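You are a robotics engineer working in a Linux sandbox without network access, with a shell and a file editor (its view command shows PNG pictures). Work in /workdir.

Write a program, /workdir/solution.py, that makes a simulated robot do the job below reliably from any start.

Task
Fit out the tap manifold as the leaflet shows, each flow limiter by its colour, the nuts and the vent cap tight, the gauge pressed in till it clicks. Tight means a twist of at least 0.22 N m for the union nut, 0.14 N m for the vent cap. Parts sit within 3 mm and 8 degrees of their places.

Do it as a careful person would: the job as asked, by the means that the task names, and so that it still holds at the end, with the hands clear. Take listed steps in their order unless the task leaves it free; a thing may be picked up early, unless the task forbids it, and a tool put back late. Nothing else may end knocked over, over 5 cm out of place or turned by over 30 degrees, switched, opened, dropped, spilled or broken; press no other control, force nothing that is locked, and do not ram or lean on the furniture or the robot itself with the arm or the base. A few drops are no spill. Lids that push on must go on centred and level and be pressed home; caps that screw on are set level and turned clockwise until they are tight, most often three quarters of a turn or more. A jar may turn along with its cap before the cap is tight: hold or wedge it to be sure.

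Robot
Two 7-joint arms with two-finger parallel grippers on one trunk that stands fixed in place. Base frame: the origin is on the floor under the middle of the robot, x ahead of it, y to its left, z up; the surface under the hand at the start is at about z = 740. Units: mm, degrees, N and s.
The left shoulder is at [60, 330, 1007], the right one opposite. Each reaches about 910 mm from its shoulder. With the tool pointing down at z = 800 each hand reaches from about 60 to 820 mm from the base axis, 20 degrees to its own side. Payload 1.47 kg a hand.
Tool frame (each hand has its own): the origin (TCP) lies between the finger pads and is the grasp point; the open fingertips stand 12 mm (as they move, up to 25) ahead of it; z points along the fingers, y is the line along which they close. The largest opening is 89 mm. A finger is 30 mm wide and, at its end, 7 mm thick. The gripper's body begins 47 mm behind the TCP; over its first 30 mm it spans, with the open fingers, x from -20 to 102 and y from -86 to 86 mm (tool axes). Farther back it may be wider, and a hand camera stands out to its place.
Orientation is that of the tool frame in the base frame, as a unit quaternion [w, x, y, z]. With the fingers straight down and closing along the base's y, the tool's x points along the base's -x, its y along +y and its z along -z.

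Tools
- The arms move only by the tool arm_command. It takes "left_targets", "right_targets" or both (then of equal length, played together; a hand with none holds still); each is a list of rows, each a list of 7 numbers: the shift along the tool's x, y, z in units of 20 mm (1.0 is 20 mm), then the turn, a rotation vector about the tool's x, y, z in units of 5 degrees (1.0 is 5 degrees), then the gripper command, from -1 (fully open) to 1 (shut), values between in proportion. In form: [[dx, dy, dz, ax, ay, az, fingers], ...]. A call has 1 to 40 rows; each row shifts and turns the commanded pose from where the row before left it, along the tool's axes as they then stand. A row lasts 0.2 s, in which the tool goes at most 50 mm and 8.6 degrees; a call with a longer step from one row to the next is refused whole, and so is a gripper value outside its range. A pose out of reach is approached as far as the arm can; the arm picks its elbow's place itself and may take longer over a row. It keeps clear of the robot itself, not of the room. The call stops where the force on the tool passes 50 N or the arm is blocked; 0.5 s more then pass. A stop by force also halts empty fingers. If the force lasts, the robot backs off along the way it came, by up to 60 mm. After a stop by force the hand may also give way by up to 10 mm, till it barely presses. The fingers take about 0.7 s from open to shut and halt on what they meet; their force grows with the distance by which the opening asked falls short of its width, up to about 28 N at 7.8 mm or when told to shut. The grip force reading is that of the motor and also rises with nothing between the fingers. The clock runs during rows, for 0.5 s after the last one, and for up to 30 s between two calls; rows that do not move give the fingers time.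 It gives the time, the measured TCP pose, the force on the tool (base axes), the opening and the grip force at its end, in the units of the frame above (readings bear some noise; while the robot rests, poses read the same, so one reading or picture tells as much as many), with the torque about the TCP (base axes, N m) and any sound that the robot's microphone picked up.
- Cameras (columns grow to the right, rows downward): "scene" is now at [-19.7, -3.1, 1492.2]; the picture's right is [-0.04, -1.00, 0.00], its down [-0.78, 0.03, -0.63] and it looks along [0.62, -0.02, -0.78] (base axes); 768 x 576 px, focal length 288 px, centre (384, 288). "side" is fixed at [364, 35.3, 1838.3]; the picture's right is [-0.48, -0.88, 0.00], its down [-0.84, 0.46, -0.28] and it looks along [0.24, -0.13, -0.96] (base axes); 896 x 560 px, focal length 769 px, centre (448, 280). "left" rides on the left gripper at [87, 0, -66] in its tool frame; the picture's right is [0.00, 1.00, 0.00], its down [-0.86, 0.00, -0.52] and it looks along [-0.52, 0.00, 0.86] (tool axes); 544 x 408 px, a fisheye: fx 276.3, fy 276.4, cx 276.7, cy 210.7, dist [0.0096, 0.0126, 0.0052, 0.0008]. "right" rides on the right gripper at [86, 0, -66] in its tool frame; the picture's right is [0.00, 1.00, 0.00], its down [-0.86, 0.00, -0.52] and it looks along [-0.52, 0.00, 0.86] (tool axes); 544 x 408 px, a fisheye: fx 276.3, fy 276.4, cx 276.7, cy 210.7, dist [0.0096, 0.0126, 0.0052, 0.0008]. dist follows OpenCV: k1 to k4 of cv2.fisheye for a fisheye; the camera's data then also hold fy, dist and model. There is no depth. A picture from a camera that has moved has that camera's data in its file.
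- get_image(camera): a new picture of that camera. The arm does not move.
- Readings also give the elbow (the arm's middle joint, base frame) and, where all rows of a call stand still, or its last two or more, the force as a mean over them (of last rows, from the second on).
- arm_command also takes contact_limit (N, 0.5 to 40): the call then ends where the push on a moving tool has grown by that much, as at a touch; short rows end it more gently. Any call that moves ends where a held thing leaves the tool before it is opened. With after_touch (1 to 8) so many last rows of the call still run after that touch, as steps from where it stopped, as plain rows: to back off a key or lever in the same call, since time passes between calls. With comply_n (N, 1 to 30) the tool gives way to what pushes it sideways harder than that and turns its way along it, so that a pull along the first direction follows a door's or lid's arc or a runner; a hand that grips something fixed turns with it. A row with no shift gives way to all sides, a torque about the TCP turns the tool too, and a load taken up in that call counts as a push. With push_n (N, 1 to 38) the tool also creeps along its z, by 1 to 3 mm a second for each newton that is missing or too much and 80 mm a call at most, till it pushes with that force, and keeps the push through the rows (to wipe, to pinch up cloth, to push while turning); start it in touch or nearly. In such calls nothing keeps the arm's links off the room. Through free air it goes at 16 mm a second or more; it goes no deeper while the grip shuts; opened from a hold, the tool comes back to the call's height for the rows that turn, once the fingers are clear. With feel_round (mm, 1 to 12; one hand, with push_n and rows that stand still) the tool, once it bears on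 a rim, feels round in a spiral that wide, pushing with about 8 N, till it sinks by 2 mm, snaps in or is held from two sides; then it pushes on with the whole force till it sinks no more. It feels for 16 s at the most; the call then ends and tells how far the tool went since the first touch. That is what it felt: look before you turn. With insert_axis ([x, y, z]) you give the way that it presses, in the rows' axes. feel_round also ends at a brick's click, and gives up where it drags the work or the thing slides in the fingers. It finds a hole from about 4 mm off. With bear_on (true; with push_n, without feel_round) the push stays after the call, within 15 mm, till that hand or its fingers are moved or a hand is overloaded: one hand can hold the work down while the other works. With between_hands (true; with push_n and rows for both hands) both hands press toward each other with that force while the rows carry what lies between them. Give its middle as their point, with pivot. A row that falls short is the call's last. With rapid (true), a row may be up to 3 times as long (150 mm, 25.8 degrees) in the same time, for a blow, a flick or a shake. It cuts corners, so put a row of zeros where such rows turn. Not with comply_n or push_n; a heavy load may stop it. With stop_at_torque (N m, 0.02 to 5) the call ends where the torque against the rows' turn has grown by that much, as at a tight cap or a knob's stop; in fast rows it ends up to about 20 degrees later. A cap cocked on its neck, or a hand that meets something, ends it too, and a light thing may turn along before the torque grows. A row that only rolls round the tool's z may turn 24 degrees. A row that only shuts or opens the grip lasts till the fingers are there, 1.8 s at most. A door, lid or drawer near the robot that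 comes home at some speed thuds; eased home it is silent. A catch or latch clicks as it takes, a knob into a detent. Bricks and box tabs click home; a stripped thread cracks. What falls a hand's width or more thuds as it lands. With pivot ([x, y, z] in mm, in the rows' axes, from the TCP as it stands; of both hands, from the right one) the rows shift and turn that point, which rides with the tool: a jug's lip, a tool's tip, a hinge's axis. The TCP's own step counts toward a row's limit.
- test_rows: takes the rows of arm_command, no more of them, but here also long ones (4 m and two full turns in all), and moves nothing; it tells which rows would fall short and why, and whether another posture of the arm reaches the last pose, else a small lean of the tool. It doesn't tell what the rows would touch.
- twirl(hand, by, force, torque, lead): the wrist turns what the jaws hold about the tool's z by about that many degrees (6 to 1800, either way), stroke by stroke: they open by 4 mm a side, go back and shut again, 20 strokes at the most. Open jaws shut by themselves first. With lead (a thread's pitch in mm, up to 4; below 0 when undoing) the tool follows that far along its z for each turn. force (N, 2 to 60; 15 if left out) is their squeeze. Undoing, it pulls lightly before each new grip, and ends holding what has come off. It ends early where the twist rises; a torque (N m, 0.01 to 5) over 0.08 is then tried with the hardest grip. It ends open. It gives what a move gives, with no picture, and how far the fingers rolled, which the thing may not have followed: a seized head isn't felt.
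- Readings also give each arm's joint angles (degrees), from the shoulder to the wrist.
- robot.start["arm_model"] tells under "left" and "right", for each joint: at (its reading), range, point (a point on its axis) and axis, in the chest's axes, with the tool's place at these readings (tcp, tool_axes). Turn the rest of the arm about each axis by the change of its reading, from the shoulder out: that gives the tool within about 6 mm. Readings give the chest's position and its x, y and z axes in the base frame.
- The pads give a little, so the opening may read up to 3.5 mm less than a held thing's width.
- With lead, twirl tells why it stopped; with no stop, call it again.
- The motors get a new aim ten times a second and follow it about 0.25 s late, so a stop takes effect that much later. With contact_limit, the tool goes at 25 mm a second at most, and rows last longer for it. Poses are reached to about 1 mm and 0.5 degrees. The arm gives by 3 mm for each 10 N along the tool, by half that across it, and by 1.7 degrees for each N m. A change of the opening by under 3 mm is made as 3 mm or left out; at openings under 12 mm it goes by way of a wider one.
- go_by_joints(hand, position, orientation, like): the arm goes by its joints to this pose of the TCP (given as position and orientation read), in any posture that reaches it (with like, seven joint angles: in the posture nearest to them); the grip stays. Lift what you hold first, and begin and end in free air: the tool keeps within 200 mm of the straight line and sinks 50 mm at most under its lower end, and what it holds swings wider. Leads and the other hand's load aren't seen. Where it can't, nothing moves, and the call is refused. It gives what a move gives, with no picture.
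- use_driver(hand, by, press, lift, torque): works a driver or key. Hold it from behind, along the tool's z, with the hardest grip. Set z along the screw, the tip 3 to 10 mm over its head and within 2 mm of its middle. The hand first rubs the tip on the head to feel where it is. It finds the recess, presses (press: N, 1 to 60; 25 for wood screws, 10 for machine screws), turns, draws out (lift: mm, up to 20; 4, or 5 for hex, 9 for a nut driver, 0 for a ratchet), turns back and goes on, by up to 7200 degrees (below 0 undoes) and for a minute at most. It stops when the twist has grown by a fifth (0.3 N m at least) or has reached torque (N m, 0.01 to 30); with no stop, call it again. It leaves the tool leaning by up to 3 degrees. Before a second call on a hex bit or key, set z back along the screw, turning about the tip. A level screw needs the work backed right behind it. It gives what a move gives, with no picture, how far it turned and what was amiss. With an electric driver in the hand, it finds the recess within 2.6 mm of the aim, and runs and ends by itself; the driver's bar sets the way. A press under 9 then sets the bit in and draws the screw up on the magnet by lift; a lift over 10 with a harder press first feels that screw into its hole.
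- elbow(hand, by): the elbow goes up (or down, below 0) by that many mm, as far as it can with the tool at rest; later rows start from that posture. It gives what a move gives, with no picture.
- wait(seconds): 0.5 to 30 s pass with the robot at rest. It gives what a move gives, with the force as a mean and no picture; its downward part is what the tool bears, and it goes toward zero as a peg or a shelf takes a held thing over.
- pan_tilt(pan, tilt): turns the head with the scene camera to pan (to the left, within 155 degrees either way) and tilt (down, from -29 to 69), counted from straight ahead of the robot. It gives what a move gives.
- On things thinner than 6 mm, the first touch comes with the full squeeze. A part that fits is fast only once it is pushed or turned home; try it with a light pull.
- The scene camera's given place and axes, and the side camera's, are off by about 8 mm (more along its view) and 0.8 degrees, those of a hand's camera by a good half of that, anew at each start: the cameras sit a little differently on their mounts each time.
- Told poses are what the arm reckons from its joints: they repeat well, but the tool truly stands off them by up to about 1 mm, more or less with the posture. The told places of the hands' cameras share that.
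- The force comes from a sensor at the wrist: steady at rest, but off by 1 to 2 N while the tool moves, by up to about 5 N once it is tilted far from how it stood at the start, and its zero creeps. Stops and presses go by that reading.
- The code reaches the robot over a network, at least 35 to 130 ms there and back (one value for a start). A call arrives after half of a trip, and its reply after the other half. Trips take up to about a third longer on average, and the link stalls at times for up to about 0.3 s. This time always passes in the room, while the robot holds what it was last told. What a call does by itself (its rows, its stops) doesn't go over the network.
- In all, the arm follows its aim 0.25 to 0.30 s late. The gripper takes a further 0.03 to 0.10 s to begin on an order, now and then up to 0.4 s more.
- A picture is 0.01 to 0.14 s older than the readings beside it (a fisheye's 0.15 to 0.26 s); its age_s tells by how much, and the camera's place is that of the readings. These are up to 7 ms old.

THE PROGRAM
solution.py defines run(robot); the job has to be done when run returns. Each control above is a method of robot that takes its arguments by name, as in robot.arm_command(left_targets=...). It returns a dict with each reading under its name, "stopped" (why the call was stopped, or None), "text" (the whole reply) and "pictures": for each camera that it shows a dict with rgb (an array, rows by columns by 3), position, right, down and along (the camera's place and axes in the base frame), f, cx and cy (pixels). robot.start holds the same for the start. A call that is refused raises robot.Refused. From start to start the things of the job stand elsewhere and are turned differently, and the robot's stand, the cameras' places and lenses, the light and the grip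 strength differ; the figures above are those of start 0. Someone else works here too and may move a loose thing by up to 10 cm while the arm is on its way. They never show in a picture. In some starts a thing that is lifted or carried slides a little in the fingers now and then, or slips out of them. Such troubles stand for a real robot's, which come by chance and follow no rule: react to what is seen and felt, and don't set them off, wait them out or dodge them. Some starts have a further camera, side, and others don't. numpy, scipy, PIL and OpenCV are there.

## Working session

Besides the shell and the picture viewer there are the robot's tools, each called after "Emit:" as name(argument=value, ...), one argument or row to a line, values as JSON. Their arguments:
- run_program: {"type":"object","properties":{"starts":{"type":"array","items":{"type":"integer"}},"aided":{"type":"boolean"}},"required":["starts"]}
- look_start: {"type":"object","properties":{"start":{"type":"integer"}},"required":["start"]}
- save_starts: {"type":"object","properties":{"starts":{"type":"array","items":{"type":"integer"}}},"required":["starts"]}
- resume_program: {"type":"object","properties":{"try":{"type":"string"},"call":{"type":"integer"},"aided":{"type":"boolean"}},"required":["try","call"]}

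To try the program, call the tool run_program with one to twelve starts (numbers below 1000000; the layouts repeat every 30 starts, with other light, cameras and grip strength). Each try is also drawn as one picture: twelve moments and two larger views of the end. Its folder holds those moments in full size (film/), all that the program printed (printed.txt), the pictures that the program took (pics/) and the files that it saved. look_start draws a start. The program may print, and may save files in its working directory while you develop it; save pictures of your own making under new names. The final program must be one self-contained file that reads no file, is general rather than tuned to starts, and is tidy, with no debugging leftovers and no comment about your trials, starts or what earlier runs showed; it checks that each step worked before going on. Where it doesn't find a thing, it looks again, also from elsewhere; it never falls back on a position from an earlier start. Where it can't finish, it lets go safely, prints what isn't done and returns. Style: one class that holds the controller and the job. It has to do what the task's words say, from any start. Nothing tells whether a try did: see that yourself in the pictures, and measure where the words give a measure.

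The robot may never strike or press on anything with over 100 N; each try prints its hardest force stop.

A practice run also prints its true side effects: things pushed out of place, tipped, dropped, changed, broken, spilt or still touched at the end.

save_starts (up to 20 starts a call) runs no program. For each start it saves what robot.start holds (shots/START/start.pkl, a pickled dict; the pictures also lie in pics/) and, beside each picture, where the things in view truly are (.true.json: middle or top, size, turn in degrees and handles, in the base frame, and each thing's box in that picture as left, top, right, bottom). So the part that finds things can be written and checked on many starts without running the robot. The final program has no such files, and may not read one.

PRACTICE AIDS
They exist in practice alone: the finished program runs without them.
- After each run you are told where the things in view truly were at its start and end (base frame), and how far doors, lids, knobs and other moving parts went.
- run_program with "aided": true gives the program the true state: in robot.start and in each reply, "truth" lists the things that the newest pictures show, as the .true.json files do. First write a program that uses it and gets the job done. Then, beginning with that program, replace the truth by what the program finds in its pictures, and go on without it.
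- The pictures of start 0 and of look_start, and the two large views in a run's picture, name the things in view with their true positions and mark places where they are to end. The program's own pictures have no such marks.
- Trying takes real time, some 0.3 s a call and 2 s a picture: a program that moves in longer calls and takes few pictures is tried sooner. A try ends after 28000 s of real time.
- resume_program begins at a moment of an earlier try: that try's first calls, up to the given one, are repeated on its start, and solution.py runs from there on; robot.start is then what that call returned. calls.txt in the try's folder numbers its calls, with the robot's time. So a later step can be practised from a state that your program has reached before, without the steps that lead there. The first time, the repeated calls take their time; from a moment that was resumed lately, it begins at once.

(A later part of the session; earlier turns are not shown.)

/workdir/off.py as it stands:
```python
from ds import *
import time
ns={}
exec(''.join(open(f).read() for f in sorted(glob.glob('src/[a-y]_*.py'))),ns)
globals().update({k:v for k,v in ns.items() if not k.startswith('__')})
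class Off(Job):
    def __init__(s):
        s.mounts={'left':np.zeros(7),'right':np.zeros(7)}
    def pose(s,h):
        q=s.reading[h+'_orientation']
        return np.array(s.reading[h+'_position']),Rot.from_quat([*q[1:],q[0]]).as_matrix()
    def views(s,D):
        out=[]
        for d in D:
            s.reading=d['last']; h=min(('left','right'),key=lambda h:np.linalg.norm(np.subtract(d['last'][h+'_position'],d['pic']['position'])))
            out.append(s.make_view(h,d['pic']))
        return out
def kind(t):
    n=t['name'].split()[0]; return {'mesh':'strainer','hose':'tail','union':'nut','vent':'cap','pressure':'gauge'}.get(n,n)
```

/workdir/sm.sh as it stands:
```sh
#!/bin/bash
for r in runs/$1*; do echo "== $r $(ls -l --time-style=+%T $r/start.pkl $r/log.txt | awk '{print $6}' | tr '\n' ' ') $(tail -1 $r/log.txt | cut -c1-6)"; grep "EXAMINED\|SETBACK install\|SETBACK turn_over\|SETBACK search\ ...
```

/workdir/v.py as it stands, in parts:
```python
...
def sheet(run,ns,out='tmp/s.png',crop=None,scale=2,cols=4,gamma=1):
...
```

Emit:
run_program(
  starts=[10,11,12,13,14,15,16,17],
  aided=true,
)

```text
start 10: the program ran to its end; ended at 2970 s after 1947 calls; force stops 3, the hardest at 69 N; side effects: none; picture: runs/024_start10/film.png
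truly, at the start (base frame, mm): mesh strainer middle [617.0, 130.0, 750.0], turned -20.0 degrees; green flow limiter middle [455.0, 44.0, 748.0], turned -138.0 degrees; hose tail middle [558.0, 364.0, 760.0], turned 169.0 degrees; mesh strainer middle [568.0, 250.0, 750.0], turned 30.0 degrees; orange flow limiter middle [624.0, -258.0, 748.0], turned -115.0 degrees; hose tail middle [790.0, 35.0, 760.0], turned -3.0 degrees; mesh strainer middle [631.0, 381.0, 750.0], turned 127.0 degrees; blue flow limiter middle [407.0, 25.0, 748.0], turned 103.0 degrees; hose tail middle [793.0, 211.0, 760.0], turned -166.0 degrees; mesh strainer middle [561.0, 126.0, 750.0], turned -123.0 degrees; green flow limiter middle [421.0, -169.0, 748.0], turned -154.0 degrees; hose tail middle [492.0, 259.0, 760.0], turned -93.0 degrees; union nut middle [539.0, 73.0, 752.0], turned -147.0 degrees; union nut middle [591.0, -55.0, 752.0], turned -56.0 degrees; union nut middle [583.0, -137.0, 752.0], turned 27.0 degrees; union nut middle [709.0, -268.0, 752.0], turned -177.0 degrees
truly, at the end (base frame, mm): mesh strainer middle [686.0, 77.0, 801.0], turned -13.0 degrees; green flow limiter middle [686.0, 209.0, 819.0], turned -113.0 degrees; hose tail middle [686.0, 209.0, 838.0], turned 155.0 degrees; mesh strainer middle [686.0, 143.0, 801.0], turned 15.0 degrees; orange flow limiter middle [686.0, 143.0, 819.0], turned -85.0 degrees; hose tail middle [686.0, 11.0, 838.0], turned -9.0 degrees; mesh strainer middle [686.0, 209.0, 801.0], turned 111.0 degrees; blue flow limiter middle [686.0, 77.0, 819.0], turned 132.0 degrees; hose tail middle [686.0, 77.0, 838.0], turned -178.0 degrees; mesh strainer middle [686.0, 12.0, 801.0], turned -118.0 degrees; green flow limiter middle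 [686.0, 11.0, 819.0], turned -127.0 degrees; hose tail middle [686.0, 143.0, 838.0], turned -99.0 degrees; union nut middle [461.0, 116.0, 756.0], turned -36.0 degrees; union nut middle [686.0, 77.0, 821.0], turned -48.0 degrees; union nut middle [530.0, 1.0, 752.0], turned -97.0 degrees; union nut middle [686.0, 11.0, 827.0], turned 175.0 degrees
Setback: the blue slipped in the fingers
Setback: the left hand did not get through
Setback: the left hand did not get through
Setback: the nut slipped in the fingers
Setback: the nut did not go in
Setback: the nut did not go in
Setback: the nut slipped in the fingers
Setback: the nut was not gripped well
Setback: the fingers met something at the nut
Setback: the nut slipped in the fingers
Setback: the nut did not go in
Setback: the left hand did not get through
Setback: the left hand did not get through
Setback: the nut slipped in the fingers
Setback: the nut did not go in
Setback: the nut did not go in
Setback: the nut did not go in
Setback: the nut did not go in
Setback: the nut did not go in
Not done: nut at tap 1, nut at tap 2, nut at tap 4, gauge at the gauge port, cap at the vent

start 11: the program ran to its end; ended at 1464 s after 975 calls; force stops 0; side effects: none; picture: runs/024_start11/film.png
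truly, at the start (base frame, mm): mesh strainer middle [673.0, 353.0, 750.0], turned -171.0 degrees; green flow limiter middle [661.0, -234.0, 748.0], turned 48.0 degrees; hose tail middle [665.0, 296.0, 760.0], turned 98.0 degrees; mesh strainer middle [557.0, 122.0, 750.0], turned 75.0 degrees; orange flow limiter middle [532.0, -239.0, 748.0], turned -124.0 degrees; hose tail middle [566.0, -38.0, 760.0], turned -155.0 degrees; mesh strainer middle [611.0, -88.0, 750.0], turned 80.0 degrees; blue flow limiter middle [544.0, -92.0, 748.0], turned -106.0 degrees; hose tail middle [503.0, 172.0, 760.0], turned -77.0 degrees; mesh strainer middle [476.0, 274.0, 750.0], turned -74.0 degrees; green flow limiter middle [481.0, -287.0, 748.0], turned 26.0 degrees; hose tail middle [625.0, -2.0, 760.0], turned -17.0 degrees; union nut middle [574.0, 23.0, 752.0], turned -88.0 degrees; union nut middle [659.0, -52.0, 752.0], turned -166.0 degrees; union nut middle [634.0, -152.0, 752.0], turned 56.0 degrees; union nut middle [778.0, -308.0, 752.0], turned -3.0 degrees
truly, at the end (base frame, mm): mesh strainer middle [736.0, 109.0, 801.0], turned 164.0 degrees; green flow limiter middle [736.0, 110.0, 819.0], turned 70.0 degrees; hose tail middle [736.0, 110.0, 838.0], turned 83.0 degrees; mesh strainer middle [736.0, -23.0, 801.0], turned 68.0 degrees; orange flow limiter middle [736.0, 43.0, 819.0], turned -99.0 degrees; hose tail middle [736.0, -88.0, 838.0], turned -167.0 degrees; mesh strainer middle [736.0, -89.0, 801.0], turned 77.0 degrees; blue flow limiter middle [736.0, -23.0, 819.0], turned -108.0 degrees; hose tail middle [737.0, 43.0, 838.0], turned -80.0 degrees; mesh strainer middle [736.0, 43.0, 801.0], turned -98.0 degrees; green flow limiter middle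 [736.0, -88.0, 819.0], turned 38.0 degrees; hose tail middle [736.0, -23.0, 838.0], turned -24.0 degrees; union nut middle [736.0, 109.0, 821.0], turned -87.0 degrees; union nut middle [736.0, 43.0, 821.0], turned 155.0 degrees; union nut middle [736.0, -23.0, 821.0], turned 53.0 degrees; union nut middle [736.0, -89.0, 821.0], turned 9.0 degrees
The manifold is fitted out.

start 12: the program ran to its end; ended at 1467 s after 971 calls; force stops 0; side effects: none; picture: runs/024_start12/film.png
truly, at the start (base frame, mm): mesh strainer middle [489.0, 210.0, 750.0], turned 98.0 degrees; green flow limiter middle [606.0, -53.0, 748.0], turned -115.0 degrees; hose tail middle [828.0, 175.0, 760.0], turned -131.0 degrees; mesh strainer middle [609.0, 375.0, 750.0], turned -120.0 degrees; orange flow limiter middle [502.0, -263.0, 748.0], turned -17.0 degrees; hose tail middle [500.0, 344.0, 760.0], turned 10.0 degrees; mesh strainer middle [679.0, 322.0, 750.0], turned 81.0 degrees; blue flow limiter middle [477.0, -7.0, 748.0], turned 24.0 degrees; hose tail middle [607.0, 27.0, 760.0], turned -8.0 degrees; mesh strainer middle [575.0, 285.0, 750.0], turned -19.0 degrees; green flow limiter middle [628.0, -243.0, 748.0], turned -71.0 degrees; hose tail middle [408.0, 131.0, 760.0], turned 74.0 degrees; union nut middle [557.0, 102.0, 752.0], turned 85.0 degrees; union nut middle [672.0, -62.0, 752.0], turned 83.0 degrees; union nut middle [639.0, -183.0, 752.0], turned -141.0 degrees; union nut middle [718.0, -260.0, 752.0], turned 72.0 degrees
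truly, at the end (base frame, mm): mesh strainer middle [736.0, -39.0, 801.0], turned 55.0 degrees; green flow limiter middle [736.0, 159.0, 819.0], turned -94.0 degrees; hose tail middle [736.0, 93.0, 838.0], turned -141.0 degrees; mesh strainer middle [735.0, 159.0, 801.0], turned -127.0 degrees; orange flow limiter middle [736.0, 93.0, 819.0], turned 17.0 degrees; hose tail middle [736.0, 159.0, 838.0], turned -5.0 degrees; mesh strainer middle [736.0, 93.0, 801.0], turned 52.0 degrees; blue flow limiter middle [736.0, 27.0, 819.0], turned 38.0 degrees; hose tail middle [736.0, -39.0, 838.0], turned -17.0 degrees; mesh strainer middle [736.0, 27.0, 801.0], turned -30.0 degrees; green flow limiter middle [736.0, -39.0, 819.0], turned -56.0 degrees; hose tail middle [736.0, 26.0, 838.0], turned 78.0 degrees; union nut middle [736.0, 159.0, 821.0], turned 83.0 degrees; union nut middle [736.0, 93.0, 821.0], turned 72.0 degrees; union nut middle [736.0, 27.0, 821.0], turned -145.0 degrees; union nut middle [736.0, -39.0, 821.0], turned 79.0 degrees
The manifold is fitted out.

start 13: the program ran to its end; ended at 1444 s after 947 calls; force stops 0; side effects: none; picture: runs/024_start13/film.png
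truly, at the start (base frame, mm): mesh strainer middle [518.0, 123.0, 750.0], turned -151.0 degrees; green flow limiter middle [383.0, 18.0, 748.0], turned -16.0 degrees; hose tail middle [765.0, 289.0, 760.0], turned 123.0 degrees; mesh strainer middle [507.0, 398.0, 750.0], turned -10.0 degrees; orange flow limiter middle [462.0, -109.0, 748.0], turned 45.0 degrees; hose tail middle [410.0, 213.0, 760.0], turned -90.0 degrees; mesh strainer middle [577.0, -8.0, 750.0], turned -12.0 degrees; blue flow limiter middle [516.0, -140.0, 748.0], turned -80.0 degrees; hose tail middle [619.0, 83.0, 760.0], turned 72.0 degrees; mesh strainer middle [748.0, 129.0, 750.0], turned 1.0 degrees; green flow limiter middle [508.0, -248.0, 748.0], turned 65.0 degrees; hose tail middle [521.0, 333.0, 760.0], turned 36.0 degrees; union nut middle [596.0, -57.0, 752.0], turned 79.0 degrees; union nut middle [592.0, -128.0, 752.0], turned -99.0 degrees; union nut middle [695.0, -192.0, 752.0], turned -64.0 degrees; union nut middle [614.0, -285.0, 752.0], turned -96.0 degrees
truly, at the end (base frame, mm): mesh strainer middle [686.0, 27.0, 801.0], turned -162.0 degrees; green flow limiter middle [686.0, 159.0, 819.0], turned 13.0 degrees; hose tail middle [686.0, 93.0, 838.0], turned 104.0 degrees; orange flow limiter middle [686.0, 93.0, 819.0], turned 72.0 degrees; hose tail middle [686.0, 27.0, 838.0], turned -117.0 degrees; mesh strainer middle [686.0, -39.0, 801.0], turned -18.0 degrees; blue flow limiter middle [686.0, 27.0, 819.0], turned -60.0 degrees; hose tail middle [686.0, -39.0, 838.0], turned 69.0 degrees; mesh strainer middle [686.0, 93.0, 801.0], turned -15.0 degrees; green flow limiter middle [686.0, -39.0, 819.0], turned 88.0 degrees; hose tail middle [686.0, 160.0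, 838.0], turned 20.0 degrees; union nut middle [686.0, 159.0, 821.0], turned 88.0 degrees; union nut middle [686.0, 93.0, 821.0], turned -89.0 degrees; union nut middle [686.0, 27.0, 821.0], turned -67.0 degrees; union nut middle [686.0, -39.0, 821.0], turned -87.0 degrees; pressure gauge middle [686.0, 225.0, 813.0], turned 138.0 degrees
The manifold is fitted out.

start 14: the program ran to its end; ended at 908 s after 700 calls; force stops 0; side effects: none; picture: runs/024_start14/film.png
truly, at the start (base frame, mm): mesh strainer middle [559.0, -83.0, 750.0], turned 110.0 degrees; green flow limiter middle [467.0, -230.0, 748.0], turned -160.0 degrees; hose tail middle [558.0, 156.0, 760.0], turned 95.0 degrees; mesh strainer middle [456.0, 100.0, 750.0], turned -93.0 degrees; orange flow limiter middle [415.0, -262.0, 748.0], turned 110.0 degrees; hose tail middle [557.0, -21.0, 760.0], turned 38.0 degrees; mesh strainer middle [784.0, 136.0, 750.0], turned -56.0 degrees; blue flow limiter middle [710.0, -362.0, 748.0], turned 171.0 degrees; hose tail middle [496.0, -128.0, 760.0], turned 30.0 degrees; mesh strainer middle [510.0, 253.0, 750.0], turned -100.0 degrees; green flow limiter middle [505.0, -283.0, 748.0], turned 54.0 degrees; hose tail middle [585.0, 93.0, 760.0], turned -116.0 degrees; union nut middle [602.0, -133.0, 752.0], turned 100.0 degrees; union nut middle [598.0, -215.0, 752.0], turned 70.0 degrees; union nut middle [540.0, -351.0, 752.0], turned -102.0 degrees; union nut middle [641.0, -419.0, 752.0], turned -53.0 degrees
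truly, at the end (base frame, mm): mesh strainer middle [686.0, -189.0, 801.0], turned 91.0 degrees; hose tail middle [686.0, 10.0, 838.0], turned 81.0 degrees; mesh strainer middle [686.0, -123.0, 801.0], turned -132.0 degrees; hose tail middle [686.0, -123.0, 838.0], turned 27.0 degrees; mesh strainer middle [686.0, -56.0, 801.0], turned -54.0 degrees; blue flow limiter middle [686.0, -122.0, 819.0], turned -169.0 degrees; hose tail middle [687.0, -188.0, 838.0], turned 18.0 degrees; mesh strainer middle [686.0, 9.0, 801.0], turned -126.0 degrees; green flow limiter middle [686.0, -188.0, 819.0], turned 59.0 degrees; hose tail middle [687.0, -56.0, 838.0], turned -130.0 degrees; union nut middle [686.0, 9.0, 827.0], turned 69.0 degrees; union nut middle [598.0, -215.0, 752.0], turned 70.0 degrees; union nut middle [540.0, -351.0, 752.0], turned -102.0 degrees; union nut middle [686.0, -189.0, 821.0], turned -77.0 degrees; pressure gauge middle [728.0, 294.0, 761.0], turned -32.0 degrees; vent cap middle [752.0, -379.0, 749.0], turned -87.0 degrees
Setback: the left hand did not get through
Setback: no hand gets at the toppled nut
Setback: no hand gets at the toppled nut
Setback: no hand gets at the toppled nut
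Setback: no hand gets at the toppled nut
Setback: no hand gets at the toppled nut
Setback: no hand gets at the toppled nut
Setback: no hand gets at the toppled nut
Setback: no hand gets at the toppled nut
Setback: no hand gets at the toppled nut
Setback: no hand gets at the toppled nut
Setback: no hand gets at the toppled nut
Setback: no hand gets at the toppled nut
Setback: no hand gets at the toppled nut
Setback: no hand gets at the toppled nut
Setback: no hand gets at the toppled nut
Setback: no hand gets at the toppled nut
Setback: no hand gets at the toppled nut
Setback: no hand gets at the toppled nut
Setback: no hand gets at the toppled nut
Setback: no hand gets at the toppled nut
Setback: no hand gets at the toppled nut
Setback: no hand gets at the toppled nut
Setback: no hand gets at the toppled nut
Setback: no hand gets at the toppled nut
Setback: no hand gets at the toppled nut
Setback: no hand gets at the toppled nut
Setback: no hand gets at the toppled nut
Setback: no hand gets at the toppled nut
Setback: no hand gets at the toppled nut
Setback: no hand gets at the toppled nut
Setback: no hand gets at the toppled nut
Not done: nut at tap 1, nut at tap 2, nut at tap 3, gauge at the gauge port, cap at the vent

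start 15: the program crashed; ended at 346 s after 275 calls; force stops 0; side effects: none; picture: runs/024_start15/film.png
truly, at the start (base frame, mm): mesh strainer middle [558.0, 212.0, 750.0], turned 108.0 degrees; green flow limiter middle [425.0, -104.0, 748.0], turned 76.0 degrees; hose tail middle [595.0, 96.0, 760.0], turned -98.0 degrees; mesh strainer middle [595.0, 284.0, 750.0], turned -143.0 degrees; orange flow limiter middle [464.0, -293.0, 748.0], turned -176.0 degrees; hose tail middle [492.0, 102.0, 760.0], turned -177.0 degrees; mesh strainer middle [606.0, 185.0, 750.0], turned 141.0 degrees; blue flow limiter middle [563.0, -144.0, 748.0], turned -111.0 degrees; hose tail middle [426.0, -16.0, 760.0], turned 56.0 degrees; mesh strainer middle [588.0, 13.0, 750.0], turned -83.0 degrees; green flow limiter middle [659.0, -231.0, 748.0], turned -81.0 degrees; hose tail middle [485.0, 297.0, 760.0], turned 89.0 degrees; union nut middle [577.0, -80.0, 752.0], turned -80.0 degrees; union nut middle [513.0, -66.0, 752.0], turned 79.0 degrees; union nut middle [580.0, -259.0, 752.0], turned -178.0 degrees; union nut middle [655.0, -314.0, 752.0], turned -131.0 degrees
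truly, at the end (base frame, mm): green flow limiter middle [425.0, -104.0, 748.0], turned 76.0 degrees; hose tail middle [595.0, 96.0, 760.0], turned -98.0 degrees; orange flow limiter middle [464.0, -293.0, 748.0], turned -176.0 degrees; hose tail middle [492.0, 102.0, 760.0], turned -177.0 degrees; mesh strainer middle [686.0, -22.0, 801.0], turned 126.0 degrees; blue flow limiter middle [568.0, -26.0, 748.0], turned -60.0 degrees; hose tail middle [426.0, -16.0, 760.0], turned 56.0 degrees; mesh strainer middle [686.0, -89.0, 801.0], turned -90.0 degrees; green flow limiter middle [686.0, -89.0, 819.0], turned -70.0 degrees; hose tail middle [485.0, 297.0, 760.0], turned 89.0 degrees; union nut middle [577.0, -80.0, 752.0], turned -80.0 degrees; union nut middle [513.0, -66.0, 752.0], turned 79.0 degrees; union nut middle [580.0, -259.0, 752.0], turned -178.0 degrees; union nut middle [655.0, -314.0, 752.0], turned -131.0 degrees; pressure gauge middle [859.0, 237.0, 761.0], turned -110.0 degrees; vent cap middle [736.0, -269.0, 749.0], turned 39.0 degrees
            ~~~~~~~~~~~^^^^^^^^^^^^^^^^^^^^^^^
  File "solution.py", line 1436, in g
    try: out = f(self, *a, **k)
               ~^^^^^^^^^^^^^^^
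  File "solution.py", line 1059, in aim_at
    view = self.look_at(hand, top + height * UP, yaw, self.held.tilt)
  File "solution.py", line 861, in look_at
    self.travel(hand, *pose)
    ~~~~~~~~~~~^^^^^^^^^^^^^
  File "solution.py", line 775, in travel
    arrived = arrived and self.move(hand, np.append(corner[:2], level), attitude)
                          ~~~~~~~~~^^^^^^^^^^^^^^^^^^^^^^^^^^^^^^^^^^^^^^^^^^^^^^
  File "solution.py", line 1436, in g
    try: out = f(self, *a, **k)
               ~^^^^^^^^^^^^^^^
  File "solution.py", line 613, in move
    if not self.play(hand, steps, **options):
           ~~~~~~~~~^^^^^^^^^^^^^^^^^^^^^^^^
  File "solution.py", line 600, in play
    raise Setback(f'the {self.held.kind} slipped in the fingers')
<run_path>.Setback: the blue slipped in the fingers

During handling of the above exception, another exception occurred:

Traceback (most recent call last):
  File "solution.py", line 1539, in run
    Job(proxy).run()
    ~~~~~~~~~~~~~~^^
  File "solution.py", line 1408, in run
    self.fit_out()
    ~~~~~~~~~~~~^^
  File "solution.py", line 1380, in fit_out
    self.do_step(step)
    ~~~~~~~~~~~~^^^^^^
  File "solution.py", line 1367, in do_step
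    self.get_clear()
    ~~~~~~~~~~~~~~^^
  File "solution.py", line 1436, in g
    try: out = f(self, *a, **k)
               ~^^^^^^^^^^^^^^^
  File "solution.py", line 1051, in get_clear
    if not self.rise(hand, 60, step=10, contact_limit=8) and self.held is not None and self.reading['stopped']:
           ~~~~~~~~~^^^^^^^^^^^^^^^^^^^^^^^^^^^^^^^^^^^^
  File "solution.py", line 622, in rise
    return self.move(hand, self.aim[hand][0] + by * UP, **options)
           ~~~~~~~~~^^^^^^^^^^^^^^^^^^^^^^^^^^^^^^^^^^^^^^^^^^^^^^
  File "solution.py", line 1436, in g
    try: out = f(self, *a, **k)
               ~^^^^^^^^^^^^^^^
  File "solution.py", line 613, in move
    if not self.play(hand, steps, **options):
           ~~~~~~~~~^^^^^^^^^^^^^^^^^^^^^^^^
  File "solution.py", line 600, in play
    raise Setback(f'the {self.held.kind} slipped in the fingers')
<run_path>.Setback: the blue slipped in the fingers

start 16: the program ran to its end; ended at 1503 s after 1057 calls; force stops 0; side effects: none; picture: runs/024_start16/film.png
truly, at the start (base frame, mm): mesh strainer middle [488.0, 173.0, 750.0], turned -73.0 degrees; green flow limiter middle [516.0, -164.0, 748.0], turned -77.0 degrees; hose tail middle [500.0, -27.0, 760.0], turned 117.0 degrees; mesh strainer middle [487.0, 24.0, 750.0], turned 172.0 degrees; orange flow limiter middle [422.0, -382.0, 748.0], turned -131.0 degrees; hose tail middle [600.0, 39.0, 760.0], turned 11.0 degrees; mesh strainer middle [568.0, 210.0, 750.0], turned 11.0 degrees; blue flow limiter middle [469.0, -187.0, 748.0], turned -52.0 degrees; hose tail middle [628.0, -101.0, 760.0], turned 47.0 degrees; mesh strainer middle [768.0, -28.0, 750.0], turned 126.0 degrees; green flow limiter middle [498.0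, -343.0, 748.0], turned -168.0 degrees; hose tail middle [637.0, 244.0, 760.0], turned 32.0 degrees; union nut middle [574.0, -115.0, 752.0], turned -70.0 degrees; union nut middle [574.0, -224.0, 752.0], turned -88.0 degrees; union nut middle [512.0, -271.0, 752.0], turned -80.0 degrees; union nut middle [608.0, -409.0, 752.0], turned -15.0 degrees
truly, at the end (base frame, mm): mesh strainer middle [686.0, -57.0, 801.0], turned -89.0 degrees; green flow limiter middle [686.0, 10.0, 819.0], turned -57.0 degrees; hose tail middle [686.0, -123.0, 838.0], turned 100.0 degrees; mesh strainer middle [686.0, -122.0, 801.0], turned 161.0 degrees; orange flow limiter middle [686.0, -57.0, 819.0], turned -100.0 degrees; hose tail middle [686.0, -57.0, 838.0], turned 5.0 degrees; mesh strainer middle [686.0, 9.0, 801.0], turned -18.0 degrees; blue flow limiter middle [686.0, -123.0, 819.0], turned -54.0 degrees; hose tail middle [686.0, -188.0, 838.0], turned 37.0 degrees; mesh strainer middle [686.0, -189.0, 801.0], turned 125.0 degrees; green flow limiter middle [686.0, -188.0, 819.0], turned -157.0 degrees; hose tail middle [686.0, 9.0, 838.0], turned 3.0 degrees; union nut middle [686.0, 9.0, 827.0], turned -87.0 degrees; union nut middle [686.0, -57.0, 821.0], turned -88.0 degrees; union nut middle [686.0, -123.0, 821.0], turned -78.0 degrees; union nut middle [686.0, -189.0, 821.0], turned 2.0 degrees
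Setback: the left hand did not get through
Not done: nut at tap 1, gauge at the gauge port, cap at the vent

start 17: the program ran to its end; ended at 1640 s after 1069 calls; force stops 0; side effects: none; picture: runs/024_start17/film.png
truly, at the start (base frame, mm): mesh strainer middle [525.0, 170.0, 750.0], turned 96.0 degrees; green flow limiter middle [511.0, -75.0, 748.0], turned 29.0 degrees; hose tail middle [544.0, 253.0, 760.0], turned 48.0 degrees; mesh strainer middle [615.0, 289.0, 750.0], turned -105.0 degrees; orange flow limiter middle [474.0, -321.0, 748.0], turned 116.0 degrees; hose tail middle [556.0, -52.0, 760.0], turned 55.0 degrees; mesh strainer middle [590.0, 231.0, 750.0], turned -67.0 degrees; blue flow limiter middle [622.0, -311.0, 748.0], turned -45.0 degrees; hose tail middle [806.0, 148.0, 760.0], turned 135.0 degrees; mesh strainer middle [555.0, 137.0, 750.0], turned 81.0 degrees; green flow limiter middle [441.0, -189.0, 748.0], turned 87.0 degrees; hose tail middle [443.0, -73.0, 760.0], turned -170.0 degrees; union nut middle [571.0, -166.0, 752.0], turned -82.0 degrees; union nut middle [598.0, -223.0, 752.0], turned -86.0 degrees; union nut middle [551.0, -279.0, 752.0], turned 114.0 degrees; union nut middle [669.0, -371.0, 752.0], turned 18.0 degrees
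truly, at the end (base frame, mm): mesh strainer middle [687.0, -73.0, 801.0], turned 54.0 degrees; green flow limiter middle [686.0, 59.0, 819.0], turned 34.0 degrees; hose tail middle [686.0, 59.0, 838.0], turned 37.0 degrees; mesh strainer middle [686.0, 59.0, 801.0], turned -133.0 degrees; orange flow limiter middle [686.0, -7.0, 819.0], turned 143.0 degrees; hose tail middle [686.0, -73.0, 838.0], turned 51.0 degrees; mesh strainer middle [686.0, -6.0, 801.0], turned -89.0 degrees; blue flow limiter middle [687.0, -73.0, 819.0], turned -24.0 degrees; hose tail middle [685.0, -7.0, 838.0], turned 118.0 degrees; mesh strainer middle [686.0, -139.0, 801.0], turned 54.0 degrees; green flow limiter middle [686.0, -138.0, 819.0], turned 82.0 degrees; hose tail middle [686.0, -138.0, 838.0], turned 173.0 degrees; union nut middle [686.0, 59.0, 821.0], turned -83.0 degrees; union nut middle [686.0, -7.0, 821.0], turned -82.0 degrees; union nut middle [686.0, -73.0, 821.0], turned 119.0 degrees; union nut middle [686.0, -139.0, 821.0], turned 27.0 degrees
Setback: the strainer was not gripped well
The manifold is fitted out.
```

```bash
cd /workdir; ./sm.sh 024 | cut -c1-170 | uniq -f1 | head -150
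```

```text
== runs/024_start10 15:59:03 15:25:03  #1943 
#325   SETBACK install the blue slipped in the fingers
#433   EXAMINED blue v89-92 True [422.9  71.8 748. ] az 0 el 90 (blue f [-0.1 -1.2  0. ] tilt 0)
#600   SETBACK install the left hand did not get through
#707   EXAMINED nut v140-143 True [683.  300.4 760.5] az 90 el 0
#716   SETBACK turn_over the left hand did not get through
#899   SETBACK install the nut slipped in the fingers
#924   SETBACK install the nut did not go in
#957   EXAMINED nut v178-181 True [470.4  -0.3 752.5] az 0 el 90 (union  [-0.6 -1.3  0.5] tilt 0)
#979   SETBACK install the nut did not go in
#1003   EXAMINED nut v185-188 True [501.3  -1.  752.5] az 0 el 90 (union  [ 0.3 -1.   0.5] tilt 0)
#1019   SETBACK install the nut slipped in the fingers
#1103   ODD {'name': 'union nut', 'centre': [525.0, -77.0, 752.0], 'size': [34.0, 32.0, 25.0], 'yaw': -173.0, 'tilt': 180, 'foot_top_z': [740.0, 765.0]}
#1103   ODD {'name': 'union nut', 'centre': [664.0, -110.0, 756.0], 'size': [34.0, 32.0, 25.0], 'yaw': -174.0, 'tilt': 90, 'foot_top_z': [733.0, 779.0]}
#1125   EXAMINED nut v215-218 True [ 664.8 -112.1  756.5] az -90 el 0 (union  [ 0.8 -2.1  0.5] tilt 90)
#1152   EXAMINED nut v219-222 True [523.9 -77.6 752.5] az -180 el -90 (union  [-1.1 -0.6  0.5] tilt 180)
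#1177   EXAMINED nut v223-226 True [684.4 299.2 760.5] az -80 el 0
#1183   SETBACK turn_over the nut was not gripped well
#1266   ODD {'name': 'union nut', 'centre': [525.0, -77.0, 752.0], 'size': [34.0, 32.0, 25.0], 'yaw': -173.0, 'tilt': 180, 'foot_top_z': [740.0, 765.0]}
#1266   ODD {'name': 'union nut', 'centre': [664.0, -110.0, 756.0], 'size': [34.0, 32.0, 25.0], 'yaw': -174.0, 'tilt': 90, 'foot_top_z': [733.0, 779.0]}
#1289   EXAMINED nut v251-254 True [684.2 299.  760.5] az -10 el 0
#1293   SETBACK turn_over the fingers met something at the nut
#1375   ODD {'name': 'union nut', 'centre': [525.0, -77.0, 752.0], 'size': [34.0, 32.0, 25.0], 'yaw': -173.0, 'tilt': 180, 'foot_top_z': [740.0, 765.0]}
#1375   ODD {'name': 'union nut', 'centre': [664.0, -110.0, 756.0], 'size': [34.0, 32.0, 25.0], 'yaw': -174.0, 'tilt': 90, 'foot_top_z': [733.0, 779.0]}
#1413     EXAMINED nut v280-283 True [440.    0.  752.5] az 0 el 90 (union  [ 0.  -1.   0.5] tilt 0)
#1425   SETBACK turn_over the nut slipped in the fingers
#1449   SETBACK install the nut did not go in
#1460   EXAMINED nut v288-288 False [470.    0.  752.5] az 0 el 90 (union  [-1.  -1.   0.5] tilt 0)
#1540   ODD {'name': 'union nut', 'centre': [519.0, -82.0, 752.0], 'size': [34.0, 32.0, 25.0], 'yaw': -173.0, 'tilt': 180, 'foot_top_z': [740.0, 765.0]}
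#1564   EXAMINED nut v313-316 True [518.  -83.3 752.5] az -180 el -90 (union  [-1.  -1.3  0.5] tilt 180)
#1585   EXAMINED nut v317-320 True [471.6  -0.1 752.5] az 0 el 90 (union  [ 0.6 -1.1  0.5] tilt 0)
#1614   EXAMINED nut v321-324 True [683.2 298.9 760.5] az -90 el 0
#1623   SETBACK turn_over the left hand did not get through
#1628     SETBACK overview the left hand did not get through
#1628   SETBACK search the left hand did not get through
#1666     EXAMINED nut v327-330 True [464.8 116.9 756.5] az 50 el 0 (union  [-0.2 -1.1  0.5] tilt 90)
#1677   SETBACK turn_over the nut slipped in the fingers
#1701   SETBACK install the nut did not go in
#1735   EXAMINED nut v335-338 True [471.4  58.2 752.5] az 0 el 90 (union  [ 0.4 -1.8  0.5] tilt 0)
#1759   SETBACK install the nut did not go in
#1783   EXAMINED nut v342-345 True [471.8  -1.4 752.5] az 0 el 90 (union  [ 0.8 -1.4  0.5] tilt 0)
#1808   SETBACK install the nut did not go in
#1829   EXAMINED nut v349-352 True [500.2  29.5 752.5] az 0 el 90 (union  [ 0.2 -0.5  0.5] tilt 0)
#1854   SETBACK install the nut did not go in
#1888   EXAMINED nut v356-359 True [500.3 -30.6 752.5] az 0 el 90 (union  [ 0.3 -0.6  0.5] tilt 0)
#1913   SETBACK install the nut did not go in
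#1943   EXAMINED nut v363-366 True [529.5   0.1 752.5] az 0 el 90 (union  [-0.5 -0.9  0.5] tilt 0)
Setback: the nut did not go in
Not done: nut at tap 1, nut at tap 2, nut at tap 4, gauge at the gauge port, cap at the vent
== runs/024_start11 15:42:11 15:25:24  #973  
The manifold is fitted out.
== runs/024_start12 15:42:39 15:25:03  #970 u
The manifold is fitted out.
== runs/024_start13 15:42:25 15:25:03  #945  
The manifold is fitted out.
== runs/024_start14 15:36:04 15:25:24  #699 u
#557   SETBACK install the left hand did not get through
#666   EXAMINED nut v114-117 True [688.  101.8 760.5] az -140 el 0
#666   SETBACK turn_over no hand gets at the toppled nut
Setback: no hand gets at the toppled nut
Not done: nut at tap 1, nut at tap 2, nut at tap 3, gauge at the gauge port, cap at the vent
== runs/024_start15 15:29:46 15:25:24  
#274   SETBACK install the blue slipped in the fingers
    raise Setback(f'the {self.held.kind} slipped in the fingers')
<run_path>.Setback: the blue slipped in the fingers
== runs/024_start16 15:42:34 15:25:03  #1055 
#572   SETBACK install the left hand did not get through
Setback: the left hand did not get through
Not done: nut at tap 1, gauge at the gauge port, cap at the vent
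== runs/024_start17 15:44:02 15:25:22  #1067 
#169   SETBACK install the strainer was not gripped well
#256   EXAMINED strainer v64-64 False [653.4 -71.3 754. ] az 0 el 90
#260   EXAMINED strainer v65-65 False [654.5  -5.8 754. ] az 0 el 90
#267   EXAMINED strainer v66-66 False [653.8  60.5 754. ] az 0 el 90
#290   EXAMINED strainer v67-70 True [581.1 170.1 750. ] az 0 el 90 (mesh s [-1.9  0.1  0. ] tilt 0)
Setback: the strainer was not gripped well
The manifold is fitted out.
```

```bash
cd /workdir; grep -n -B28 -A6 "^#600 .*SETBACK install" runs/024_start10/log.txt | cut -c1-230; echo ======; grep -B14 -A6 "SETBACK install" runs/024_start14/log.txt | cut -c1-230; echo; grep -B14 -A6 "SETBACK install" runs/024_start16/log.txt | cut -c1-230
```

```text
207-#563     lead [685.6 141.8 820. ] -> True [683.9 142.2 867. ] e[ 0.2 -0.   0.2] F[0.6, 0.3, 0.0] T[-0.05, 0.09, 0.0] op11.9 
208-#563   ENTERED left tail [0.1 0.2 0. ] calls 5
209-#563   release
210-#569   sits tail 2 {cost=0.00 hand=left tilt=15 yaw=-9.46 goal_yaw=-16.78} -> True
211-#569 install {kind=nut foot=[ 709.6 -268.7  740. ] axis=[0. 0. 1.] score=0.82} 4
212-#569   plan_carry {kind=nut foot=[ 709.6 -268.7  740. ] axis=[0. 0. 1.] score=0.82} 4 -> {cost=0.00 hand=right tilt=15 yaw=5.38 goal_yaw=28.45}
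213-#569   pick {kind=nut foot=[ 709.6 -268.7  740. ] axis=[0. 0. 1.] score=0.82} {cost=0.00 hand=right tilt=15 yaw=5.38 goal_yaw=28.45}
214-#576     match_top v113 nut [ 709.6 -268.7  740. ] 3 -> (0.90 [ 709.2 -269.   740. ])
215-#576     confirm {kind=nut foot=[ 709.2 -269.   740. ] axis=[0. 0. 1.] score=0.82} {cost=0.00 hand=right tilt=15 yaw=5.38 goal_yaw=28.45} -> True
216-#576     grip right {kind=nut foot=[ 709.2 -269.   740. ] axis=[0. 0. 1.] score=0.82} [ 708.  -269.1  773.5] R 33 15
217-#580       fingers right 0 -> None [ 708.  -268.9  773.7] e[-0.   0.2  0.1] F[0.1, 0.3, 0.4] T[-0.02, 0.03, 0.01] op32.5 
218-#582   aim_at 4 28.45
219-#586     TRUEHELD v115 union nut [0.9 0.1 0.1] tilt 1
220-#586     circles v115 [685.9   9.7 858. ] -> 0.85 [-0.4 -0.5  0. ]
221-#586   enter [685.6   9.2 815. ] 28.45
222-#590     lead [685.6   9.2 827. ] -> True [685.1   9.  861.5] e[0.4 0.2 0.6] F[0.5, 0.0, -0.4] T[-0.01, 0.06, 0.03] op32.5 
223-#590   ENTERED right nut [ 0.7 -0.   0. ] calls 4
224-#590   start_thread [686.2   9.5 815. ]
225-#591     lead [686.2   9.5 817.5] -> True [685.4   8.9 851.4] e[ 0.2 -0.1  0.2] F[0.2, -0.1, -0.1] T[0.0, 0.04, 0.02] op32.5 
226-#592     move right [685.2   9.  847.2] -> True [684.5  10.7 848.9] e[-0.7  1.6  1.6] F[-2.3, 1.7, 1.9] T[-0.07, 0.05, 0.04] op32.5 
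227-#592     lead [686.2   9.5 813.5] -> False [684.5  10.7 848.9] e[-0.7  1.6  1.6] F[-2.3, 1.7, 1.9] T[-0.07, 0.05, 0.04] op32.5 
228-#593     swing right [686.2   9.5 814.5] -30 -> True [684.3  11.5 848.5] e[-0.8  1.9  1.5] F[-2.9, 2.3, 1.7] T[-0.06, 0.06, 0.04] op32.5 
229-#593     release
230-#595   screw_tight nut 4
231-#595     plan_strokes nut 4 -> {cost=2.51 hand=left tilt=5 yaw=26.88 stroke=108}
232-#597     unwind right
233-#600     move left [686.3   9.  998.9] R -> False [680.8  20.2 997.1] e[0. 0. 0.] F[1.0, 1.0, 0.3] T[-0.14, 0.15, 0.02] op42.7 
234-#600     SETBACK screw_tight the left hand did not get through
235:#600   SETBACK install the left hand did not get through
236-#600 get_clear
237-#602 search
238-#602   overview
239-#604     unwind left
240-#684   find_strays L24 nut -> ({kind=nut foot=[ 582.8 -138.5  740. ] axis=[0. 0. 1.] score=0.78} {kind=nut foot=[538.7  71.2 740. ] axis=[0. 0. 1.] score=0.77} {kind=nut foot=[591.3 -56.7 740. ] axis=[0. 0. 1.] score=0.76} {ki
241-#684   examine {kind=nut foot=[676.  293.6 760.5] axis=[1. 0. 0.] score=0.40}
======
#543     circles v89 [686.6   9.5 858. ] -> 0.82 [0.8 0.8 0. ]
#543   enter [687.4  10.3 815. ] 28.44
#547     lead [687.4  10.3 827. ] -> True [685.4   9.  860.6] e[-0.3 -0.4  0.4] F[0.2, -1.0, -0.3] T[0.14, 0.04, 0.05] op32.9 
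#547   ENTERED right nut [-0.6 -0.3  0. ] calls 4
#547   start_thread [687.    9.8 815. ]
#548     lead [687.    9.8 817.5] -> True [684.2   9.1 851.6] e[-1.1  0.2  0.9] F[0.1, -1.1, -0.6] T[0.14, 0.02, 0.05] op32.9 
#549     lead [687.    9.8 813.5] -> True [684.7   8.7 848. ] e[-0.7 -0.2  1.3] F[-0.4, -1.9, 0.2] T[0.12, 0.04, 0.03] op32.4 
#550     swing right [687.    9.8 814.5] -30 -> True [684.6   9.6 847.9] e[-0.6 -0.3  1.5] F[-1.9, -3.9, 2.5] T[0.17, 0.07, 0.08] op32.4 
#550     release
#552   screw_tight nut 1
#552     plan_strokes nut 1 -> {cost=2.51 hand=left tilt=5 yaw=26.87 stroke=108}
#554     unwind right
#557     move left [ 685.3    8.9 1002.1] R -> False [ 677.8   16.4 1000.4] e[0. 0. 0.] F[0.0, 0.1, 0.2] T[-0.03, 0.03, -0.01] op42.7 
#557     SETBACK screw_tight the left hand did not get through
#557   SETBACK install the left hand did not get through
#557 get_clear
#559 search
#559   overview
#643   find_strays L24 nut -> ({kind=nut foot=[ 599.3 -214.6  740. ] axis=[0. 0. 1.] score=0.76} {kind=nut foot=[ 541.  -350.4  740. ] axis=[0. 0. 1.] score=0.47} {kind=nut foot=[684.8  87.9 760.5] axis=[0. 1. 0.] score=0.39})
#643   examine {kind=nut foot=[684.8  87.9 760.5] axis=[0. 1. 0.] score=0.39}
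#654     unwind right

#558     circles v89 [687.4   8.8 858. ] -> 0.78 [0.  0.8 0. ]
#558   enter [687.4   9.7 815. ] -27.14
#563     lead [687.4   9.7 827. ] -> True [685.9  10.2 862.3] e[-0.6  0.1  1.4] F[0.3, 0.1, -0.5] T[-0.02, 0.05, 0.03] op33.1 
#563   ENTERED left nut [-0.6 -0.1  0. ] calls 5
#563   start_thread [686.8   9.8 815. ]
#564     lead [686.8   9.8 817.5] -> True [685.5   9.9 852.9] e[-0.5 -0.3  1.8] F[0.5, 0.3, -0.1] T[-0.04, 0.08, 0.01] op33.1 
#565     lead [686.8   9.8 813.5] -> True [685.6   9.9 848.6] e[-0.4 -0.3  1.6] F[0.7, 0.0, -1.1] T[-0.05, 0.06, 0.01] op33.1 
#566     swing left [686.8   9.8 814.5] -30 -> True [685.9  10.3 848.4] e[-0.4 -0.3  1.7] F[-0.4, 0.7, 1.1] T[-0.06, 0.11, -0.02] op33.1 
#566     release
#568   screw_tight nut 1
#568     plan_strokes nut 1 -> {cost=2.57 hand=left tilt=5 yaw=26.86 stroke=108}
#570     unwind left
#572     move left [687.2   8.8 999.8] R -> False [680.3  19.3 998. ] e[0. 0. 0.] F[1.0, 0.4, 0.2] T[-0.05, 0.14, 0.02] op42.4 
#572     SETBACK screw_tight the left hand did not get through
#572   SETBACK install the left hand did not get through
#572 get_clear
#574 search
#574   overview
#656   find_strays L24 nut -> ({kind=nut foot=[ 574.8 -224.7  740. ] axis=[0. 0. 1.] score=0.80} {kind=nut foot=[ 512.3 -271.5  740. ] axis=[0. 0. 1.] score=0.79})
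#656 stock 6569 missing (nut) gau[810.3 126.3]0.89 nut[ 513.  -271.8]0.86 nut[ 574.5 -224.8]0.85 cap[ 749.5 -458.6]0.81
#656 install {kind=nut foot=[ 574.5 -224.8  740. ] axis=[0. 0. 1.] score=0.85} 2
```

```bash
cd /workdir; grep "STOP" runs/024_start10/log.txt | grep -v "swing\|lead" | cut -c1-250; echo; sed -n '/^#707 /,/^#720 /p' runs/024_start10/log.txt | cut -c1-250; grep -i "force\|50 N" runs/024_start10/calls.txt | head; head -5 runs/024_start10/calls.txt; cat v.py
```

```text
#716     move left [685.8 311.9 870. ] -> False [685.6 311.3 777.4] e[0. 0. 0.] F[8.2, -0.2, -4.7] T[0.08, -0.03, 0.19] op33.9 STOP the force on the tool passed its limit at 63 N (the readings are from
#717   move left [685.6 311.3 837.4] -> False [685.5 311.4 777.3] e[0. 0. 0.] F[4.6, 0.3, -1.7] T[0.01, -0.1, 0.15] op33.9 STOP the force on the tool changed by as much as was asked; the commanded 
#1623     move left [686.2 305.7 860.4] -> False [685.8 305.3 778.8] e[0. 0. 0.] F[4.7, -0.5, -0.4] T[-0.02, 0.11, -0.08] op33.9 STOP the force on the tool passed its limit at 67 N (the readings are from
#1624   move left [685.8 305.3 838.8] -> False [685.8 305.3 778.8] e[0. 0. 0.] F[4.6, -0.3, -0.7] T[0.1, -0.02, -0.06] op33.9 STOP the force on the tool changed by as much as was asked; the commanded 
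#1628     move left [685.6 305.3 920. ] -> False [686.1 304.7 810.9] e[0. 0. 0.] F[7.6, -0.3, 0.5] T[0.02, 0.4, -0.17] op33.9 STOP the force on the tool passed its limit at 69 N (the readings are from

#707   EXAMINED nut v140-143 True [683.  300.4 760.5] az 90 el 0
#707 stock 10341 missing () gau[562.7 426.7]0.84 nut[ 582.8 -139.3]0.82 nut[539.3  71.6]0.80 nut[591.1 -55.9]0.79 cap[780.5 -59.8]0.77 nut[683.  287.9]0.40
#707 turn_over {kind=nut foot=[683.  287.9 760.5] axis=[0. 1. 0.] score=0.40}
#707   plan_turn {kind=nut foot=[683.  287.9 760.5] axis=[0. 1. 0.] score=0.40} -> (left {kind=nut foot=[-17.1   0.   22.2] axis=[ 0.9 -0.  -0.4] width=33 tilt=64.00 attitude=R position=[683.  312.1 774.7] cost=1.68})
#708   grip left {kind=nut foot=[683.  287.9 760.5] axis=[0. 1. 0.] score=0.40} [683.  312.1 774.7] R 33 64.00
#713     fingers left 0 -> None [685.9 312.  776.1] e[2.8 0.  1.3] F[8.2, 0.3, 1.3] T[0.03, 0.83, -0.12] op33.9 
#715   set_down
#716     move left [685.8 311.9 870. ] -> False [685.6 311.3 777.4] e[0. 0. 0.] F[8.2, -0.2, -4.7] T[0.08, -0.03, 0.19] op33.9 STOP the force on the tool passed its limit at 63 N (the readings are from
#716     SETBACK set_down the left hand did not get through
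#716   SETBACK turn_over the left hand did not get through
#716 get_clear
#717   move left [685.6 311.3 837.4] -> False [685.5 311.4 777.3] e[0. 0. 0.] F[4.6, 0.3, -1.7] T[0.01, -0.1, 0.15] op33.9 STOP the force on the tool changed by as much as was asked; the commanded 
#717   release
#719 search
#719   overview
#720     fingers left 20 -> None [685.7 312.1 808. ] e[0.5 0.6 0.7] F[4.1, 1.4, 0.5] T[-0.05, 0.1, -0.09] op33.9 
1 3.8 s go_by_joints
2 7.5 s go_by_joints
3 9.0 s arm_command
4 10.4 s arm_command
5 11.4 s arm_command
import pickle,sys,cv2,numpy as np
from off import *
def load(run,n):
    return pickle.load(open(f'/workdir/runs/{run}/v{n:03d}.pkl','rb'))
def sheet(run,ns,out='tmp/s.png',crop=None,scale=2,cols=4,gamma=1):
    ims=[]
    for n in ns:
        im=load(run,n)['pic']['rgb']
        if crop: im=im[crop[1]:crop[3],crop[0]:crop[2]]
        im=(255*(im/255.)**gamma).astype(np.uint8)
        im=cv2.resize(im,None,fx=scale,fy=scale,interpolation=cv2.INTER_CUBIC)
        cv2.putText(im,str(n),(5,20),0,0.7,(255,255,0),2); ims.append(im)
    while len(ims)%cols: ims.append(0*ims[0])
    cv2.imwrite(out,np.vstack([np.hstack(ims[i:i+cols]) for i in range(0,len(ims),cols)])[...,::-1])
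class Replay(Off):
    def __init__(s,run,state=None):
        s.run_=run; st=sorted(glob.glob(f'/workdir/runs/{run}/state*.pkl'))
        vars(s).update(pickle.load(open(st[state or 0],'rb')))
        s.robot=SimpleNamespace(start=pickle.load(open(f'/workdir/runs/{run}/start.pkl','rb')))
    def view(s,n):
        d=load(s.run_,n); s.reading=d['last']; s.d=d; s.held=d['held']; s.mounts[d['hand']]=d['mount'] if d['mount'].any() else s.mounts[d['hand']]
        v=s.make_view(d['hand'],d['pic']); v.n=n; return v
def crops(j,ns,pt,count=6,half=22,size=220):
    vs=[j.view(n) for n in ns]; vs=j.nearest(vs,np.array(pt,float),count); out=[]
    for v in vs:
        u=j.project(v,pt); r=half*v.lens['f']/np.linalg.norm(v.position-pt)
        M=np.array([[size/2/r,0,size/2-u[0]*size/2/r],[0,size/2/r,size/2-u[1]*size/2/r]])
        im=cv2.warpAffine(v.lens['rgb'],M,(size,size),flags=cv2.INTER_CUBIC); cv2.putText(im,str(v.n),(3,14),0,.5,(255,255,0),1); out.append(im)
    while len(out)<count: out.append(np.zeros((size,size,3),np.uint8))
    return np.hstack(out)
def save(rows,out='tmp/s.png'): cv2.imwrite(out,np.vstack(rows)[...,::-1])
```

```bash
cd /workdir; python -c "
from v import *
sheet('024_start10',[140,141,142,143],scale=1.4,cols=2)"
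```

```text
(no output)
```

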